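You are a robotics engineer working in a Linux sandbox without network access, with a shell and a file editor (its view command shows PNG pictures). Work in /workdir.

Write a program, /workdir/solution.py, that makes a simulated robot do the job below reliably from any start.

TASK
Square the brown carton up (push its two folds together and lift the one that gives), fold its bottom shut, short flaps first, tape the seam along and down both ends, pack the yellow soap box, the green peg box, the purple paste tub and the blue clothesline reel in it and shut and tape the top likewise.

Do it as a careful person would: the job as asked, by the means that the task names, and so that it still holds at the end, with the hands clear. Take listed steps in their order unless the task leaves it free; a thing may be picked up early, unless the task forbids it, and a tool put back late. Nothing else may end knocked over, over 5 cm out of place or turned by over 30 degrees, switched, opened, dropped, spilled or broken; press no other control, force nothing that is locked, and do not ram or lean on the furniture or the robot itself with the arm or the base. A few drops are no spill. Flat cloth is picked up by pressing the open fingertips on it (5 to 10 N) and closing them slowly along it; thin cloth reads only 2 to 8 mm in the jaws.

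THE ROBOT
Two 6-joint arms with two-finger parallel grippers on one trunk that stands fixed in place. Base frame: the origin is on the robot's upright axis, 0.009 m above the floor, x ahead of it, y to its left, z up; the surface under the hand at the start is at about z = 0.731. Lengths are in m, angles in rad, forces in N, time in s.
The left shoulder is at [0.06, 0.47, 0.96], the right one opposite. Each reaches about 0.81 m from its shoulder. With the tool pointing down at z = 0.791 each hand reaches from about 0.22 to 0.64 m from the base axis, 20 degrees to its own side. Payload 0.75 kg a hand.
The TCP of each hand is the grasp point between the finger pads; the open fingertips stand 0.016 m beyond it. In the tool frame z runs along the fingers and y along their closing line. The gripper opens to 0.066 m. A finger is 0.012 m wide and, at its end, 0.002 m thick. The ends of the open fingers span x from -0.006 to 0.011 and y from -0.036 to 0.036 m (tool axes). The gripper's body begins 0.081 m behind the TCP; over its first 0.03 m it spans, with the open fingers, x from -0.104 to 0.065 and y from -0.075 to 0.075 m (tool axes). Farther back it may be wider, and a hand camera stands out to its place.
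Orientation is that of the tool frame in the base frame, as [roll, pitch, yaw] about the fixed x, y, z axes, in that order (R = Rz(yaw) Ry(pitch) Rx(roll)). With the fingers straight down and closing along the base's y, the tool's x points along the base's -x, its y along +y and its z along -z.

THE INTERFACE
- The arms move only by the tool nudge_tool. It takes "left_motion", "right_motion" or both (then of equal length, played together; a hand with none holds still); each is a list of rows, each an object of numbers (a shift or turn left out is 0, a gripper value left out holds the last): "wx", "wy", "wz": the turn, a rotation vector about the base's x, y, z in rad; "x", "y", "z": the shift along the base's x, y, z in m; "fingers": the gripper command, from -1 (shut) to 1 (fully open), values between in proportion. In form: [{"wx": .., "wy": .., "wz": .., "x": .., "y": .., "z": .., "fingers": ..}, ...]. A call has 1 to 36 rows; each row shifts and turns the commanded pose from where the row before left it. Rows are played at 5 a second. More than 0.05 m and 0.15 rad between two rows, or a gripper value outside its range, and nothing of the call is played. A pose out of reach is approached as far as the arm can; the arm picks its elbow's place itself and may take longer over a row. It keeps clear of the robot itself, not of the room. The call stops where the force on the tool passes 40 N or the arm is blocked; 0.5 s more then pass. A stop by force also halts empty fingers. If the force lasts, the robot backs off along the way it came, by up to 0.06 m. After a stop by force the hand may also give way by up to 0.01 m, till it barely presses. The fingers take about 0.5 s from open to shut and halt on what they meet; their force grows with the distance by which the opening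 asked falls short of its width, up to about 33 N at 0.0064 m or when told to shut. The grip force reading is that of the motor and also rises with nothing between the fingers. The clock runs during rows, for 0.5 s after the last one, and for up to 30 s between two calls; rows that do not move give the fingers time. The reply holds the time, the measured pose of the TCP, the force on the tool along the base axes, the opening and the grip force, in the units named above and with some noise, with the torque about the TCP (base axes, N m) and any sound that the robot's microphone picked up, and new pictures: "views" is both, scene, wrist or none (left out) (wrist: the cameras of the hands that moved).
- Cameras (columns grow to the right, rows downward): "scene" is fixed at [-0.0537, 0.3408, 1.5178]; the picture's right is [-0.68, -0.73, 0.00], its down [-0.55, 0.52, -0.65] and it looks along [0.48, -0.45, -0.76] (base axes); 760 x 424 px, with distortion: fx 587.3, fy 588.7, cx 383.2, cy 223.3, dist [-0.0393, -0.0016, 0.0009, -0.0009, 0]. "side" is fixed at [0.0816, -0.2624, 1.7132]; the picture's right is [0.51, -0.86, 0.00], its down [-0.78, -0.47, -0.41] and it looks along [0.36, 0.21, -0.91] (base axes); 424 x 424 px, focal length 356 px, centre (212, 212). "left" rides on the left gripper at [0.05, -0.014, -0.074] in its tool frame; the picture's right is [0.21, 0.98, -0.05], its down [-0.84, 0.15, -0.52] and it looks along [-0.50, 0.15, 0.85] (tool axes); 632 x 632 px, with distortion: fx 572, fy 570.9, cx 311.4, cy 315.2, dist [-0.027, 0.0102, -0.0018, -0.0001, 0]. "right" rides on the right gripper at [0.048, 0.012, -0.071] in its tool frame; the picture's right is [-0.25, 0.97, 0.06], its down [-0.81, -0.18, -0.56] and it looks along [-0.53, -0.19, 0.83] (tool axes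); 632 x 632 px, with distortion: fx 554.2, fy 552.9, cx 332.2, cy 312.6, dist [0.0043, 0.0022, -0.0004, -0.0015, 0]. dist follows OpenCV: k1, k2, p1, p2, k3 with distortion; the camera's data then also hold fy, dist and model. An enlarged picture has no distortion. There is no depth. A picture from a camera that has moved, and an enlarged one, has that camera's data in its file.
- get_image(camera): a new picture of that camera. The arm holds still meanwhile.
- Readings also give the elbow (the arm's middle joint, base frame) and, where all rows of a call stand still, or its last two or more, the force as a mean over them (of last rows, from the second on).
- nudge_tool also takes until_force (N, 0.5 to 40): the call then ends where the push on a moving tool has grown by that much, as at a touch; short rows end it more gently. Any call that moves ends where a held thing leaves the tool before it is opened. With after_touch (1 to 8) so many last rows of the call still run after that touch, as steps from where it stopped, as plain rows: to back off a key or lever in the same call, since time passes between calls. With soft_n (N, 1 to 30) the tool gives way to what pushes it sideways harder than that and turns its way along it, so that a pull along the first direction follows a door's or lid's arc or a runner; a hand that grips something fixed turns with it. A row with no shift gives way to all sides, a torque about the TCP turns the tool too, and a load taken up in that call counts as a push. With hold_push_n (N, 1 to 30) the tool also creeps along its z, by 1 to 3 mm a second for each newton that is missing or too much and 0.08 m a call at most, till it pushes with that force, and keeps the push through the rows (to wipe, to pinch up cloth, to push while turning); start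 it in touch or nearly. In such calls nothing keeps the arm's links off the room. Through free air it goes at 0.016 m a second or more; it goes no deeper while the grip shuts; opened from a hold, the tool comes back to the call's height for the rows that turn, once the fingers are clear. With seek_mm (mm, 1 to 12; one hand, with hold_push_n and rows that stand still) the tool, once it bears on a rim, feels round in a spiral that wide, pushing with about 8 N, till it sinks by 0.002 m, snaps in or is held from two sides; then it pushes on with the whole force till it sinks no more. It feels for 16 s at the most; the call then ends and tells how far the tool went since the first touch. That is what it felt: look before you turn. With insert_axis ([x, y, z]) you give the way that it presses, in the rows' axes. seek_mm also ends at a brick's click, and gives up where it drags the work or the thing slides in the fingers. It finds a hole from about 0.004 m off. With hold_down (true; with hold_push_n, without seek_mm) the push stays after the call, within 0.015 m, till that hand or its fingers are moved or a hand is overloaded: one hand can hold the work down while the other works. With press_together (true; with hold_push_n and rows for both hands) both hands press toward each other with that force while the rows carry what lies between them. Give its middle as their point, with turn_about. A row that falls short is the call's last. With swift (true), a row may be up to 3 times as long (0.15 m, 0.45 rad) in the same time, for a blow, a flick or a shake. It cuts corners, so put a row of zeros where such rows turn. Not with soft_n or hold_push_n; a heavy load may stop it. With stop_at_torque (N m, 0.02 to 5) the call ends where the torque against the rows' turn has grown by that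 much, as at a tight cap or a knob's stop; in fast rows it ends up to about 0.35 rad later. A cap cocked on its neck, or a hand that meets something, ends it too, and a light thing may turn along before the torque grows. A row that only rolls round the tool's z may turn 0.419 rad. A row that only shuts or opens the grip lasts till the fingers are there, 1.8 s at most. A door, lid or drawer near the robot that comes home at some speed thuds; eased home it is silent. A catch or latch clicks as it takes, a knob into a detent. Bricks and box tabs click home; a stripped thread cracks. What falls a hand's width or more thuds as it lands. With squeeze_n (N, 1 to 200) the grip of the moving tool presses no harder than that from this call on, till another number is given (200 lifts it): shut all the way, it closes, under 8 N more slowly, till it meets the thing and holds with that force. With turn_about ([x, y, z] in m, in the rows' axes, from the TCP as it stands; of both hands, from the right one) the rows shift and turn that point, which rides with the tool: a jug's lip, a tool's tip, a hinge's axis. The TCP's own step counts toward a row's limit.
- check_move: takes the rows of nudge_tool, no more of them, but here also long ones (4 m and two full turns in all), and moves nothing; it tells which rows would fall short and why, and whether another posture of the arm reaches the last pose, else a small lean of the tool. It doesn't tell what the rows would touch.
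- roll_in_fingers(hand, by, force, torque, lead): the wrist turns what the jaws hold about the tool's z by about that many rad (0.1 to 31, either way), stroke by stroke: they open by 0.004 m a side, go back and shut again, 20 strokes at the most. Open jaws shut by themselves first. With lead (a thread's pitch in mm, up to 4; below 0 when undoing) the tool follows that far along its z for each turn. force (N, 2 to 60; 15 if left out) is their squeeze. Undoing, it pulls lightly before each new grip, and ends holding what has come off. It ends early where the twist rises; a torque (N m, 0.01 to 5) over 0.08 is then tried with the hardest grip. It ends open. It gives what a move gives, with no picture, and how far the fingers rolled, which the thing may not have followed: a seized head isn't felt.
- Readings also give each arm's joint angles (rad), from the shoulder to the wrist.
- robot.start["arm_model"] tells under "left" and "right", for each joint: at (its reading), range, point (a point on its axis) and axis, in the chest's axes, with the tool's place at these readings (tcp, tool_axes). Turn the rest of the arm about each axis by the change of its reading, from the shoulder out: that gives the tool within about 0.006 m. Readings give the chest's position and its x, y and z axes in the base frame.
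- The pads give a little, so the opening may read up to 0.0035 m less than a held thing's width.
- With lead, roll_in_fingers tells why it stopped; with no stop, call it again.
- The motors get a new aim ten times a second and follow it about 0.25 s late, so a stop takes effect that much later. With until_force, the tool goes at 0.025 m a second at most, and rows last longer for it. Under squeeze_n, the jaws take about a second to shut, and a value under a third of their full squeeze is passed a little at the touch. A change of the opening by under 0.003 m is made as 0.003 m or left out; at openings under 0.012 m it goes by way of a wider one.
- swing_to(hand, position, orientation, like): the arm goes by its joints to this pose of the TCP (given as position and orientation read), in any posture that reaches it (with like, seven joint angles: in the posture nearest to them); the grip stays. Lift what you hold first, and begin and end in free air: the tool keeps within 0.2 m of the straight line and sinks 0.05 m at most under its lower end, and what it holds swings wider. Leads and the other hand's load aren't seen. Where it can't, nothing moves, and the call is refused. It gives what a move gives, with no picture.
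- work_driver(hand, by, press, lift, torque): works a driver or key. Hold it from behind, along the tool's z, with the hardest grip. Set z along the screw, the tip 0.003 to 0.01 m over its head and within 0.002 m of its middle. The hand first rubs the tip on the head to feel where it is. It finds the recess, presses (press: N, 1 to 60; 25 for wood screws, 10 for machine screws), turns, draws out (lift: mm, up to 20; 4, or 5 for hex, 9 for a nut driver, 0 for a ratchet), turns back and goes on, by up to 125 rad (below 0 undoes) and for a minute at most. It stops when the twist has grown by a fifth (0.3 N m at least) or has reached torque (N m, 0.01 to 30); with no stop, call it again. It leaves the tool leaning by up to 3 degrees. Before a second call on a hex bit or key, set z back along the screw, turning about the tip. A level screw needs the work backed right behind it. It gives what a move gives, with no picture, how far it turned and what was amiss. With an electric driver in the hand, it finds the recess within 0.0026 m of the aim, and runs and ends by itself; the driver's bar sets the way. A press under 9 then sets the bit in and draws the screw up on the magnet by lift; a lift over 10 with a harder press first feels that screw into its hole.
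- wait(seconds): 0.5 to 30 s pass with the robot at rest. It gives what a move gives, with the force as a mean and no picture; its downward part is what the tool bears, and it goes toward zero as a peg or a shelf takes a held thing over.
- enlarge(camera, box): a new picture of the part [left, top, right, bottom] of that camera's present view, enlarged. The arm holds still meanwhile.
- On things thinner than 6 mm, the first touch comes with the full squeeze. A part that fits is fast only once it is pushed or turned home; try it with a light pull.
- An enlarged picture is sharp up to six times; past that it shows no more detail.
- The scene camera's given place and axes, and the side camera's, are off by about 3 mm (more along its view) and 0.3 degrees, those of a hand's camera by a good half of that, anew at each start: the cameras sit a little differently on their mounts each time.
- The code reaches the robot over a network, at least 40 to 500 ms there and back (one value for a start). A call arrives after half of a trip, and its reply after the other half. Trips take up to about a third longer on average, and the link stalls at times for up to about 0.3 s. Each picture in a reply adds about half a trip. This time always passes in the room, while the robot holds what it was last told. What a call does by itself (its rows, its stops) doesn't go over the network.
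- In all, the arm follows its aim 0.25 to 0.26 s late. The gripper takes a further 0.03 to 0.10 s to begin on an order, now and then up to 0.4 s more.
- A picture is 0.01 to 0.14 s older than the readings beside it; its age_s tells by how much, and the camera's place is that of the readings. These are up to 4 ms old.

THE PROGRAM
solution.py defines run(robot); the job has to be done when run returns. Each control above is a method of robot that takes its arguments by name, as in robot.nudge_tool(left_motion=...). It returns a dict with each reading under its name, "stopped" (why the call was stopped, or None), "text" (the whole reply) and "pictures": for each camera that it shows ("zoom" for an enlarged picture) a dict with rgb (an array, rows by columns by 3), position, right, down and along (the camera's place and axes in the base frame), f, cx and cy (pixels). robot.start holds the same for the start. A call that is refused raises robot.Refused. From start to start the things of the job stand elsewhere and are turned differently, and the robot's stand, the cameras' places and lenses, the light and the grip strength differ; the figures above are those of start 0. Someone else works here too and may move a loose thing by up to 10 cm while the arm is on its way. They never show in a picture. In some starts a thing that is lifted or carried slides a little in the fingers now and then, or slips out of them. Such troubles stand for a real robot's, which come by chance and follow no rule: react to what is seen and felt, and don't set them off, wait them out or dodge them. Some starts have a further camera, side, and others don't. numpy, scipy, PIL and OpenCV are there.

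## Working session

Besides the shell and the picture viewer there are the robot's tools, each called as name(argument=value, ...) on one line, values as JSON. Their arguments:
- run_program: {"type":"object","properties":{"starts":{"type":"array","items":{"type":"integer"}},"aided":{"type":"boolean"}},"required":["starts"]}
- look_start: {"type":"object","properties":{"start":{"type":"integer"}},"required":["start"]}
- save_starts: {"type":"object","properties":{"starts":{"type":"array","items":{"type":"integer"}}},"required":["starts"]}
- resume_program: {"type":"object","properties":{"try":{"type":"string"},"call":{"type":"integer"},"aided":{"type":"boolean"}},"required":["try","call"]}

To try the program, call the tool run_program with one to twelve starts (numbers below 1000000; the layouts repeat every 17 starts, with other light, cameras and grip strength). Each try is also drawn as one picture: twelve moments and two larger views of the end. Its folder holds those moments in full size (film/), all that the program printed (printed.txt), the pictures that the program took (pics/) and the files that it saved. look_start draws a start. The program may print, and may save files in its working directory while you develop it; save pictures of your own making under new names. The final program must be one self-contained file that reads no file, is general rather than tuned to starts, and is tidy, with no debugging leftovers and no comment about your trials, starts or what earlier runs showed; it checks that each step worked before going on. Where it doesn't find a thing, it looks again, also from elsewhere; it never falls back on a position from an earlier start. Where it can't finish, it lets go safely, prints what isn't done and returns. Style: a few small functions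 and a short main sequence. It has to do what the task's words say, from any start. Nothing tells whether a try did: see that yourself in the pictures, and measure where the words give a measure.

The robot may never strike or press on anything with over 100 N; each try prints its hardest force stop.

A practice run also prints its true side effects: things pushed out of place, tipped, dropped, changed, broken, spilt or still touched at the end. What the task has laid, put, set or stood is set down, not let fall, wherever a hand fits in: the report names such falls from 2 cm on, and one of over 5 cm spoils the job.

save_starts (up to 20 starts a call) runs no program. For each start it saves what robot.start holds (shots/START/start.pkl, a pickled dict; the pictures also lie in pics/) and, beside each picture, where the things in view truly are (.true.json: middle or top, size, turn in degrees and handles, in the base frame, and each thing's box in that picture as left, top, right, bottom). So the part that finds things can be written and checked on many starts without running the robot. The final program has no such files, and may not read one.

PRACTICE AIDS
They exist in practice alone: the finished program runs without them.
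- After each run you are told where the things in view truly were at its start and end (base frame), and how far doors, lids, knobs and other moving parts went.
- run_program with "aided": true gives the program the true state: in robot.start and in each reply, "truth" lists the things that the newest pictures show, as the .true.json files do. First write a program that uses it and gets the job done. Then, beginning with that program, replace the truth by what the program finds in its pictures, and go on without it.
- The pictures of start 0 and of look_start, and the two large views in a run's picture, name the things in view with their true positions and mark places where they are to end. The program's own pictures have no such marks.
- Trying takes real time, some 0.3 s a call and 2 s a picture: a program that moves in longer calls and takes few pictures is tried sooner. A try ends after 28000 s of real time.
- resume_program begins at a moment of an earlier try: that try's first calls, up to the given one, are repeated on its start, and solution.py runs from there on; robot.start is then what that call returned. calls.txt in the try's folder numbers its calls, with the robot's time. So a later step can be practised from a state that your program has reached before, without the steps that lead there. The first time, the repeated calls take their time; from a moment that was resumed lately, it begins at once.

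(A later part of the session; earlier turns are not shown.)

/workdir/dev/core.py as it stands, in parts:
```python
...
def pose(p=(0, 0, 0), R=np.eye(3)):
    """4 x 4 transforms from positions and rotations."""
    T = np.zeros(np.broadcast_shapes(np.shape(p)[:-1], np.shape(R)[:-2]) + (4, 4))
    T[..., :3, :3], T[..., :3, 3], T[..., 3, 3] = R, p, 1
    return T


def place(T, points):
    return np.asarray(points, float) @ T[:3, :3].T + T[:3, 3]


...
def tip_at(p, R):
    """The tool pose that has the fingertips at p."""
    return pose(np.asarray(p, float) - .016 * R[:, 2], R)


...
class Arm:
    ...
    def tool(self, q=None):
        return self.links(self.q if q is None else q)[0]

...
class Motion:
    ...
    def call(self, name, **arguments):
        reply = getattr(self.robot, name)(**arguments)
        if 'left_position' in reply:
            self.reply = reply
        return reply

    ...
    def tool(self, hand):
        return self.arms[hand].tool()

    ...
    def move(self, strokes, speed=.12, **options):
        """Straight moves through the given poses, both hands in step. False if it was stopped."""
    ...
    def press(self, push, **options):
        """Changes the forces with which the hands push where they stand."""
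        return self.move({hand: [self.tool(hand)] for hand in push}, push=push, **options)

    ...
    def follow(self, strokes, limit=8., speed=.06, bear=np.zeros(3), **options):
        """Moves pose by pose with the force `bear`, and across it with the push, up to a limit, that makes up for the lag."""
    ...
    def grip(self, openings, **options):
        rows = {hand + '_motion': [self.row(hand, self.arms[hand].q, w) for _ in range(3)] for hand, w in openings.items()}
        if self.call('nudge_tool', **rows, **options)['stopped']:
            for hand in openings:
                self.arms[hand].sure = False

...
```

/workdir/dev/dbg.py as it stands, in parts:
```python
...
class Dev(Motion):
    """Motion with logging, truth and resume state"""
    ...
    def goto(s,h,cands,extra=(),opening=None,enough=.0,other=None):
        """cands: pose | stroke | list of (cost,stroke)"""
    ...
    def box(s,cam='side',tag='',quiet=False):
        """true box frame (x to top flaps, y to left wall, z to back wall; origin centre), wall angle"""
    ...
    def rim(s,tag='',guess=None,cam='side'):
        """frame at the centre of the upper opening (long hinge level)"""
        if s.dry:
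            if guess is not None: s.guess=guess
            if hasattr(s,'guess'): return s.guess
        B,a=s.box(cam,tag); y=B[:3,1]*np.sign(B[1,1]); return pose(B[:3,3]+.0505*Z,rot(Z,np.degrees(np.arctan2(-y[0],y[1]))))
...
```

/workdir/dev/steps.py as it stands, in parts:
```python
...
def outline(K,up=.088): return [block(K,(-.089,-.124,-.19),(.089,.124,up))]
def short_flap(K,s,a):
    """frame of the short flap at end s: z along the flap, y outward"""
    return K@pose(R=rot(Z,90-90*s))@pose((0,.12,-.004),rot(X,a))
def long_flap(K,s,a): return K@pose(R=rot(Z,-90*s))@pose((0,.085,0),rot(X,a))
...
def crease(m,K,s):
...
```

```bash
cd /workdir
cat >> dev/steps.py <<'E'
def fold_short(m,K):
    st={}
    for h in HANDS:
        s=m.arms[h].side
        def stroke(turn,roll,steep):
            out=[]
            for a,off in [(0,.035),(0,.003)]+[(a,.003) for a in (0,8,16,24,32,40,50,60,70,80,90,96)]+[(75,.003),(50,.005),(40,.03)]:
                R=K[:3,:3]@aim(-90*s+turn,min(steep,28+.7*a),roll)
                out.append(tip_at(place(short_flap(K,s,a),(.038*s,off,.064))+R[:,1]*np.sign(R[2,1])*.02,R))
            return out
        st[h]=m.goto(h,[(abs(t)/20+(50-p)/10,stroke(t,r,p)) for t,r,p in P((0,-15,15),(90,-90),(35,))],outline(K),.04)
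    m.move({h:st[h][1:2] for h in HANDS},.05); m.follow({h:st[h][2:8] for h in HANDS}); m.box(tag=40); m.follow({h:st[h][8:10] for h in HANDS}); m.box(tag=60); m.follow({h:st[h][10:-3] for h in HANDS}); m.box(tag=98)
    m.call('wait',seconds=20); h='right'
    m.move({h:st[h][-3:-1]},.05,push=dict(right=O)); m.move({h:st[h][-1:]},.05)
    m.move({h:[pose(K[:3,:3]@vec(0,-.03,.04))@m.tool(h)]})
def fold_long(m,K,h):
    s=m.arms[h].side
    def pinch(down,roll):
        T=pose(R=rot(Z,90))@tip_at((0,.097,.072-down*.0002),aim(-90,down,roll)); out=pose(-.05*Z); end=50 if s>0 else 68
        return [long_flap(K,s,0)@T@out]+[long_flap(K,s,a)@T for a in (0,10,20,30,40,50,60,70,78,80,end)]+[long_flap(K,s,end)@T@out]
    st=m.goto(h,[(abs(d-10)/10,pinch(d,r)) for d,r in P((-10,0,10,20),(0,180))],outline(K),.04)
    m.follow({h:st[1:2]*2},3); m.grip({h:0}); m.box(tag='pinch')
    m.press({h:m.arms[h].push-2*Z})
    m.follow({h:st[2:6]},4); m.box(tag=40); m.follow({h:st[6:-2]},4); m.box(tag=80)
    return st[-2:]
def close_up(m,K):
    fold_short(m,K); crease(m,m.rim('rest'),-1)
    near=fold_long(m,m.rim('rest'),'right')
    m.move(dict(left=[pose(.02*Z)@m.tool('left'),pose(K[:3,:3]@vec(0,.13,.03))@m.tool('left')]),push=dict(left=O))
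    far=fold_long(m,m.rim('rest'),'left')
    for i in (0,1): m.call('wait',seconds=30)
    m.move(dict(left=far[:1],right=near[:1]),.06,push=dict(left=O)); m.grip(dict(left=.03)); m.move(dict(left=far[1:]))
    K=m.rim('rest')
    def hold(turn,down):
        R=K[:3,:3]@aim(-90+turn,down,0)
        return [tip_at(place(K,(0,.07,z)),R) for z in (.1,.07,.06,.045,.03,.015,.006)]
    H=m.goto('left',[(abs(t)/10+abs(d-40)/10,hold(t,d)) for t,d in P((0,-15,15,-30),(25,33,40,50))],outline(K,.07),.066)
    m.follow(dict(left=H[1:5]),8); m.box(tag='half')
    m.press(dict(right=O)); m.grip(dict(right=.016)); m.move(dict(right=near[1:]),.06)
    m.follow(dict(left=H[5:]),10); m.press(dict(left=-10*Z)); m.box(tag='held')
E
cat > solution.py <<'E'
import sys; sys.path.insert(0,'/workdir/dev')
from steps import *
def run(robot):
    m=Dev(robot,('053',63))
    K=m.rim('free',guess=pose((.384,-.145,.9295),rot(Z,23)))
    close_up(m,K)
E
dev/d 5 053 63 | grep -v ' a 8' | head -20
```

```text
   goto left cand [3] cost 2.28 [-0.79  0.21  1.82 -1.37  0.57  0.1 ] [-0.86  0.37  1.48 -0.89  0.61 -0.42] gap 0.176
   goto right cand [0] cost 1.56 [ 0.06  0.53  1.32  1.    1.73 -0.4 ] [ 0.2   0.44  1.37  0.93  1.59 -0.31] gap 0.152
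   goto right cand [0] cost 0.06 [ 0.59  0.03  1.67 -0.19  1.04  0.27] [ 0.65  0.04  1.65 -0.22  1.05  0.34] gap 0.142
   goto right cand [5] cost 0.07 [-0.1   0.31  1.91  1.11  1.85  0.81] [0.01 0.71 1.48 1.17 1.97 2.04] gap 0.121
   goto left cand [4] cost 0.1 [-0.76  0.25  2.01  0.72 -0.63 -0.54] [-1.01  0.29  2.14  0.04 -0.75  0.86] gap 0.091
   goto left cand [2] cost 0.38 [-1.04  0.37  1.36 -0.19  0.55  0.24] [-1.04  0.47  1.54 -0.35  0.28  0.42] gap 0.158
```

```bash
cd /workdir && cat solution.py && cat dev/core.py
```

```text
import sys; sys.path.insert(0,'/workdir/dev')
from steps import *
def run(robot):
    m=Dev(robot,('053',63))
    K=m.rim('free',guess=pose((.384,-.145,.9295),rot(Z,23)))
    close_up(m,K)
import contextlib
import itertools

import cv2
import numpy as np
from scipy import ndimage, optimize
from scipy.spatial.transform import Rotation

# ---------------------------------------------------------------- geometry

X, Y, Z = np.eye(3)
HANDS = ('left', 'right')


class Failed(Exception):
    """A step could not be done or did not work."""


def vec(*values):
    return np.array(values, float)


def unit(v):
    return np.asarray(v, float) / np.linalg.norm(v, axis=-1, keepdims=True)


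def rot(axis, degrees):
    return Rotation.from_rotvec(unit(axis) * np.radians(degrees)).as_matrix()


def rotvec(R):
    return Rotation.from_matrix(R).as_rotvec()


def pose(p=(0, 0, 0), R=np.eye(3)):
    """4 x 4 transforms from positions and rotations."""
    T = np.zeros(np.broadcast_shapes(np.shape(p)[:-1], np.shape(R)[:-2]) + (4, 4))
    T[..., :3, :3], T[..., :3, 3], T[..., 3, 3] = R, p, 1
    return T


def place(T, points):
    return np.asarray(points, float) @ T[:3, :3].T + T[:3, 3]


def aim(azimuth, down, roll=0):
    """Tool axes with the fingers toward `azimuth` and `down` degrees below level; at roll 0 its x is underneath."""
    return rot(Z, azimuth) @ rot(Y, 90 + down) @ rot(Z, roll)


def tip_at(p, R):
    """The tool pose that has the fingertips at p."""
    return pose(np.asarray(p, float) - .016 * R[:, 2], R)


def blend(A, B, s):
    """Poses at the fractions s of the straight way from A to B."""
    s = np.asarray(s, float)[:, None]
    turn = Rotation.from_rotvec(s * rotvec(B[:3, :3] @ A[:3, :3].T)).as_matrix()
    return pose(A[:3, 3] + s * (B[:3, 3] - A[:3, 3]), turn @ A[:3, :3])


def block(T, low, high):
    """An obstacle: the box between two corners, given in the frame T."""
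    return T @ pose((vec(*low) + high) / 2), (vec(*high) - low) / 2


def block_distance(points, blocks):
    """Signed distance from each point to the nearest block."""
    best = np.full(points.shape[:-1], 1.)
    for T, half in blocks:
        d = np.abs((points - T[:3, 3]) @ T[:3, :3]) - half
        best = np.minimum(best, np.linalg.norm(np.maximum(d, 0), axis=-1) + np.minimum(d.max(-1), 0))
    return best


# ---------------------------------------------------------------- arms

UPPER, FORE, HAND, CRANK = .3058, .3, .1998, .1966
LIMITS = np.array([[-3., -1.78, .12, -3., -1.79, -3.], [3., 1.19, 3.05, 3., 2.15, 3.]])
FRICTION = vec(.005, .0085, .0085, .0016, .0025, .004)
SOFTNESS = vec(.0125, .006, .006, .0125, .0125, .035)
PALM = np.array([[x, y, -.098, .021] for x in (-.012, .012) for y in (-.056, -.02, .02, .056)]
                + [[x, y, -.09, .012] for x in (-.018, .018) for y in (-.068, .068)]
                + [[-.092, 0, -.112, .033], [-.05, 0, -.125, .025], [0, 0, -.135, .038], [0, 0, -.17, .036]])
FINGER = np.array([[0, .002, .011, .005], [0, .005, -.002, .009], [0, .007, -.02, .014],
                   [-.015, .009, -.043, .016], [.015, .009, -.043, .016], [0, .008, -.068, .02]])


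def turn_about(axis, angles):
    return Rotation.from_rotvec(np.reshape(angles, (-1, 1)) * axis).as_matrix().reshape(np.shape(angles) + (3, 3))


class Arm:
    """Kinematics, droop and outline of one arm, and where it was last sent."""

    def __init__(self, name):
        self.name = name
        self.side = 1 if name == 'left' else -1
        self.shoulder = vec(.06, .47 * self.side, .96)
        self.signs = vec(-self.side, 1, 1, -self.side, 1, -self.side)
        self.q = self.sent = self.sure = None
        self.offset, self.lead = np.zeros(6), np.zeros(6)
        self.opening, self.push, self.push_at = .066, np.zeros(3), .016 * Z
        self.load, self.mass, self.mass_at = np.zeros((0, 4)), 0., np.zeros(3)

    def links(self, q):
        """Tool pose, elbow and wrist at the joint angles q."""
        base = turn_about(Z, q[..., 0])
        elbow = self.shoulder + UPPER * (base @ turn_about(Y, q[..., 1] + CRANK))[..., 2]
        fore = base @ turn_about(Y, q[..., 1] + q[..., 2])
        wrist = elbow + FORE * fore[..., 2]
        R = fore @ turn_about(Z, q[..., 3]) @ turn_about(Y, q[..., 4]) @ turn_about(Z, q[..., 5])
        return pose(wrist + HAND * R[..., 2], R), elbow, wrist

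    def tool(self, q=None):
        return self.links(self.q if q is None else q)[0]

    def postures(self, T):
        """Both wrist postures for each tool pose; NaN where it is out of reach."""
        d = T[..., :3, 3] - HAND * T[..., :3, 2] - self.shoulder
        r = np.linalg.norm(d, axis=-1)
        near = np.clip(r, .1, UPPER + FORE - .004)
        waist, slope = np.arctan2(d[..., 1], d[..., 0]), np.arccos(d[..., 2] / r)
        upper = slope - np.arccos((UPPER ** 2 + near ** 2 - FORE ** 2) / (2 * UPPER * near)) - CRANK
        fore = slope + np.arccos((FORE ** 2 + near ** 2 - UPPER ** 2) / (2 * FORE * near))
        M = np.swapaxes(turn_about(Z, waist) @ turn_about(Y, fore), -1, -2) @ T[..., :3, :3]
        bend = np.where(r == near, np.arccos(np.clip(M[..., 2, 2], -1, 1)), np.nan)
        return np.stack([np.stack([waist, upper, fore - upper, np.arctan2(s * M[..., 1, 2], s * M[..., 0, 2]), s * bend,
                                   np.arctan2(s * M[..., 2, 1], -s * M[..., 2, 0])], -1) for s in (1, -1)], -2)

    def trace(self, poses, q):
        """The joint path that follows the poses without a jump from q on, or None."""
        options = self.postures(poses)
        if np.isnan(options).any():
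            return None
        path = []
        for pair in options:
            steps = (pair - q + np.pi) % (2 * np.pi) - np.pi
            q = q + steps[np.argmin(np.abs(steps).sum(1))]
            path.append(q)
        path = np.array(path)
        return path if (path > LIMITS[0]).all() and (path < LIMITS[1]).all() else None

    def droop(self, q):
        """How far the soft joints yield to the weight of the arm and its load, and to its push."""
        T, elbow, wrist = self.links(q + 1e-5 * np.eye(7, 6))
        own = .027 * elbow[:, 2] + .033 * wrist[:, 2] + .007 * T[:, 2, 2]
        work = 9.81 * self.mass * T[:, 2] @ np.r_[self.mass_at, 1] + T[:, :3] @ np.r_[self.push_at, 1] @ self.push
        return ((own[6] - own[:6]) + SOFTNESS * (work[6] - work[:6])) / 1e-5

    def give(self):
        """The matrix of how far the point of push yields to a newton."""
        points = self.tool(self.q + 1e-5 * np.eye(7, 6))[:, :3] @ np.r_[self.push_at, 1]
        J = (points[:6] - points[6]).T / 1e-5
        return J * SOFTNESS @ J.T

    def balls(self, q, opening=None):
        """Centres and radii of balls that cover the fingers, the hand, its load and the arm."""
        half = (self.opening if opening is None else opening) / 2
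        fingers = [(FINGER + [0, half, 0, 0]) * [1, s, 1, 1] for s in (1, -1)]
        local = np.vstack(fingers + [PALM, [[.052, -.013 * self.side, -.078, .016]], self.load])
        T, elbow, wrist = self.links(np.atleast_2d(q))
        centres = np.einsum('nij,kj->nki', T[:, :3, :3], local[:, :3]) + T[:, None, :3, 3]
        s = np.linspace(0, 1, 7)[:, None]
        limbs = [wrist[:, None] * (1 - s) + elbow[:, None] * s, elbow[:, None] * (1 - s[1:4]) + self.shoulder * s[1:4]]
        return np.concatenate([centres] + limbs, 1), np.r_[local[:, 3], np.full(10, .04)]


def gap(balls, blocks, other=None):
    """Least clearance, at each point of a path, from the blocks and from the other arm's balls."""
    centres, radii = balls
    least = (block_distance(centres, blocks) - radii).min(1)
    if other is not None:
        apart = np.linalg.norm(centres[:, :, None] - other[0][:, None], axis=-1) - radii[:, None] - other[1]
        least = np.minimum(least, apart.min((1, 2)) - .01)
    return least


def fine(strokes):
    """Cuts the hands' equally long lists of poses into short steps; also gives the indices of the corners."""
    out = {hand: [poses[0][None]] for hand, poses in strokes.items()}
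    corners = [0]
    for i in range(1, len(next(iter(strokes.values())))):
        size = max(max(np.linalg.norm(s[i][:3, 3] - s[i - 1][:3, 3]) / .012,
                       np.linalg.norm(rotvec(s[i][:3, :3] @ s[i - 1][:3, :3].T)) / .06) for s in strokes.values())
        n = int(size) + 1
        for hand, s in strokes.items():
            out[hand].append(blend(s[i - 1], s[i], np.arange(1, n + 1) / n))
        corners.append(corners[-1] + n)
    return {hand: np.concatenate(parts) for hand, parts in out.items()}, corners


class Motion:
    """Plans and plays the motions of both arms."""

    def __init__(self, robot):
        self.robot = robot
        self.reply = robot.start
        self.arms = {hand: Arm(hand) for hand in HANDS}
        self.random = np.random.default_rng(0)
        for hand in HANDS:
            self.resync(hand)

    def call(self, name, **arguments):
        reply = getattr(self.robot, name)(**arguments)
        if 'left_position' in reply:
            self.reply = reply
        return reply

    def reading(self, hand):
        return pose(self.reply[hand + '_position'], Rotation.from_euler('xyz', self.reply[hand + '_orientation']).as_matrix())

    def joints(self, hand):
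        """The true joint angles: the readings corrected by the motors' offsets."""
        arm = self.arms[hand]
        return np.delete(self.reply[hand + '_joint angles'], 2) * arm.signs + arm.offset

    def measured(self, hand):
        return self.arms[hand].tool(self.joints(hand))

    def force(self, hand):
        return vec(*self.reply[hand + '_ft_force'])

    def width(self, hand):
        return self.reply[hand + '_grip_width']

    def tool(self, hand):
        return self.arms[hand].tool()

    def other(self, hand):
        arm = self.arms[HANDS[hand == 'left']]
        return arm.balls(arm.q)

    def resync(self, hand):
        """After a stop the arm's command is what holds it where it was measured."""
        arm = self.arms[hand]
        arm.q, arm.lead, arm.push = self.joints(hand), np.zeros(6), np.zeros(3)
        arm.sent, arm.sure = arm.tool(arm.q - arm.offset - arm.droop(arm.q)), False

    def anchor(self, hand):
        """Sets the command of an arm in free air outright, as a stop leaves it unsure by some millimetres."""
        arm = self.arms[hand]
        if not arm.sure:
            with contextlib.suppress(self.robot.Refused):
                reply = self.call('swing_to', hand=hand, position=arm.sent[:3, 3].tolist(),
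                                  orientation=Rotation.from_matrix(arm.sent[:3, :3]).as_euler('xyz').tolist(),
                                  like=np.insert(arm.q * arm.signs, 2, 0).tolist())
                arm.sure = not reply['stopped']

    def play(self, paths, corners=None, speed=.2, grip=None, push=None, **options):
        """Plays equally long joint paths, leading them by the joints' droop and friction. False if it was stopped."""
        cost = 1e-6
        for hand, path in paths.items():
            T = self.arms[hand].tool(path)
            turn = np.linalg.norm(rotvec(T[1:, :3, :3] @ np.swapaxes(T[:-1, :3, :3], 1, 2)), axis=1)
            shift = np.linalg.norm(np.diff(T[:, :3, 3], axis=0), axis=1)
            cost = np.maximum(cost, np.max([shift / min(speed / 5, .034), turn / min(speed * 1.2, .1),
                                            np.abs(np.diff(path, axis=0)).max(1) / .12], 0))
        pushes = {hand: (self.arms[hand].push, (push or {}).get(hand, self.arms[hand].push)) for hand in paths}
        cost = np.maximum(cost, max(np.linalg.norm(b - a) for a, b in pushes.values()) / 2.5 / len(cost))
        clock = np.r_[0, np.cumsum(cost)]
        marks = clock[[0, -1] if corners is None else corners]
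        ticks = np.concatenate([np.linspace(a, b, int(b - a) + 2)[1:] for a, b in zip(marks, marks[1:])])
        for part in np.array_split(ticks, (len(ticks) + 35) // 36):
            rows = {hand + '_motion': [] for hand in paths}
            for (hand, path), tick in itertools.product(paths.items(), part):
                self.arms[hand].push = np.average(pushes[hand], 0, (clock[-1] - tick, tick))
                q = np.array([np.interp(tick, clock, joint) for joint in path.T])
                rows[hand + '_motion'].append(self.row(hand, q, (grip or {}).get(hand)))
            reply = self.call('nudge_tool', **rows, **options)
            if reply['stopped'] or 'out of reach' in reply['text']:
                for hand in paths:
                    self.resync(hand)
                return False
        return True

    def row(self, hand, q, opening):
        """The row of nudge_tool that takes the arm on to q."""
        arm = self.arms[hand]
        arm.lead = np.clip(arm.lead + .7 * (q - arm.q), -FRICTION, FRICTION)
        T = arm.tool(q - arm.offset - arm.droop(q) + arm.lead)
        values = np.r_[T[:3, 3] - arm.sent[:3, 3], rotvec(T[:3, :3] @ arm.sent[:3, :3].T)]
        row = dict(zip(('x', 'y', 'z', 'wx', 'wy', 'wz'), map(float, values)))
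        arm.q, arm.sent = q, T
        if opening is not None:
            arm.opening, row['fingers'] = opening, float(np.clip(opening / .033 - 1, -1, 1))
        return row

    def move(self, strokes, speed=.12, **options):
        """Straight moves through the given poses, both hands in step. False if it was stopped."""
        count = max(map(len, strokes.values()))
        poses, corners = fine({hand: [self.tool(hand), *s] + [s[-1]] * (count - len(s)) for hand, s in strokes.items()})
        paths = {hand: self.arms[hand].trace(poses[hand], self.arms[hand].q) for hand in poses}
        if any(path is None for path in paths.values()):
            raise Failed('a pose is out of reach')
        return self.play(paths, corners, speed, **options)

    def press(self, push, **options):
        """Changes the forces with which the hands push where they stand."""
        return self.move({hand: [self.tool(hand)] for hand in push}, push=push, **options)

    def lag(self, hand):
        """From where the point of push is to where it should be."""
        at = self.arms[hand].push_at
        return place(self.tool(hand), at) - place(self.measured(hand), at)

    def follow(self, strokes, limit=8., speed=.06, bear=np.zeros(3), **options):
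        """Moves pose by pose with the force `bear`, and across it with the push, up to a limit, that makes up for the lag."""
        across = np.eye(3) - np.outer(bear, bear) / max(bear @ bear, 1e-9)
        for i in range(max(map(len, strokes.values()))):
            push = {}
            for hand in strokes:
                arm = self.arms[hand]
                force = across @ (arm.push + np.linalg.solve(arm.give() + .0012 * np.eye(3), across @ self.lag(hand)))
                push[hand] = bear + force * limit / max(limit, np.linalg.norm(force))
            if not self.move({hand: [s[min(i, len(s) - 1)]] for hand, s in strokes.items()}, speed, push=push, **options):
                return False
        return True

    def grip(self, openings, **options):
        rows = {hand + '_motion': [self.row(hand, self.arms[hand].q, w) for _ in range(3)] for hand, w in openings.items()}
        if self.call('nudge_tool', **rows, **options)['stopped']:
            for hand in openings:
                self.arms[hand].sure = False

    def choose(self, hand, candidates, blocks, opening=None, other=None, enough=.025):
        """Of (cost, stroke) pairs, the stroke that the arm follows best; gives its cost, poses and joint path."""
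        arm, best = self.arms[hand], (np.inf, None, None)
        for cost, stroke in sorted(candidates, key=lambda c: c[0]):
            if cost >= best[0]:
                break
            poses = fine({hand: stroke})[0][hand]
            for q in arm.postures(poses[0]):
                path = arm.trace(poses, q)
                if path is None:
                    continue
                total = (cost + 20 * max(0, .15 - np.min([path - LIMITS[0], LIMITS[1] - path]))
                         + 4 * max(0, np.abs(np.diff(path, axis=0)).max(initial=0) - .2) + .05 * np.abs(q - arm.q).max()
                         + 20 * max(0, .3 - np.abs(path[:, 4]).min())
                         + 100 * max(0, np.linalg.norm(arm.links(path)[2] - arm.shoulder, axis=1).max() - .58))
                if total < best[0]:
                    total += 200 * max(0, enough - gap(arm.balls(path, opening), blocks, other).min())
                if total < best[0]:
                    best = total, stroke, path
        return best

    def route(self, hand, goal, blocks):
        """A joint path to the posture `goal` that keeps clear of the blocks and of the other arm."""
        arm, other = self.arms[hand], self.other(hand)
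        ends = np.array([arm.q, goal])
        spare = gap(arm.balls(ends), blocks, other)

        def line(a, b):
            return np.linspace(a, b, int(np.max(np.abs(b - a) / vec(.03, .03, .04, .08, .08, .1))) + 2)

        def free(a, b):
            path = line(a, b)
            away = np.abs((path[:, None] - ends) * vec(1, 1, 1, .4, .4, .4)).max(2)
            needed = np.minimum(.03, (spare - .003 + .06 * away).min(1))
            return all((gap(arm.balls(path[k::4]), blocks, other) > needed[k::4]).all() for k in (0, 2, 1, 3) if k < len(path))

        trees = [[(arm.q,)], [(goal,)]]
        chain = (arm.q, goal) if free(arm.q, goal) else None
        for attempt in range(1500):
            if chain:
                return np.concatenate([line(a, b) for a, b in zip(chain, chain[1:])])
            grown, far = trees[attempt % 2], trees[1 - attempt % 2]
            q = ends[0] + np.repeat(self.random.random(2), 3) * (ends[1] - ends[0]) - vec(0, .3, .1, 0, 0, 0)
            q = np.clip(q + self.random.normal(size=6) * vec(.2, .2, .2, .3, .4, .3) * min(2.5, .5 + attempt / 80), *LIMITS)
            branch = min(grown, key=lambda b: np.linalg.norm(b[-1] - q) + .3 * len(b))
            q = next((p for p in (q, (q + 2 * branch[-1]) / 3) if free(branch[-1], p)), None)
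            if q is not None:
                grown.append(branch + (q,))
                twig = min(far, key=lambda b: np.linalg.norm(b[-1] - q))
                if free(q, twig[-1]):
                    chain = (grown[-1] + twig[::-1])[::-1 if attempt % 2 else 1]
        raise Failed(f'the {hand} arm finds no free way')

    def travel(self, hand, goal, blocks, speed=.2):
        """Takes the arm through free air to the posture `goal`."""
        for _ in range(3):
            self.anchor(hand)
            arrived = self.play({hand: self.route(hand, goal, blocks)}, speed=speed)
            if arrived and np.abs(self.joints(hand) - goal).max() < .8:
                return self.anchor(hand)
            self.arms[hand].q = self.joints(hand)
        raise Failed(f'the {hand} arm does not get to its place')
```

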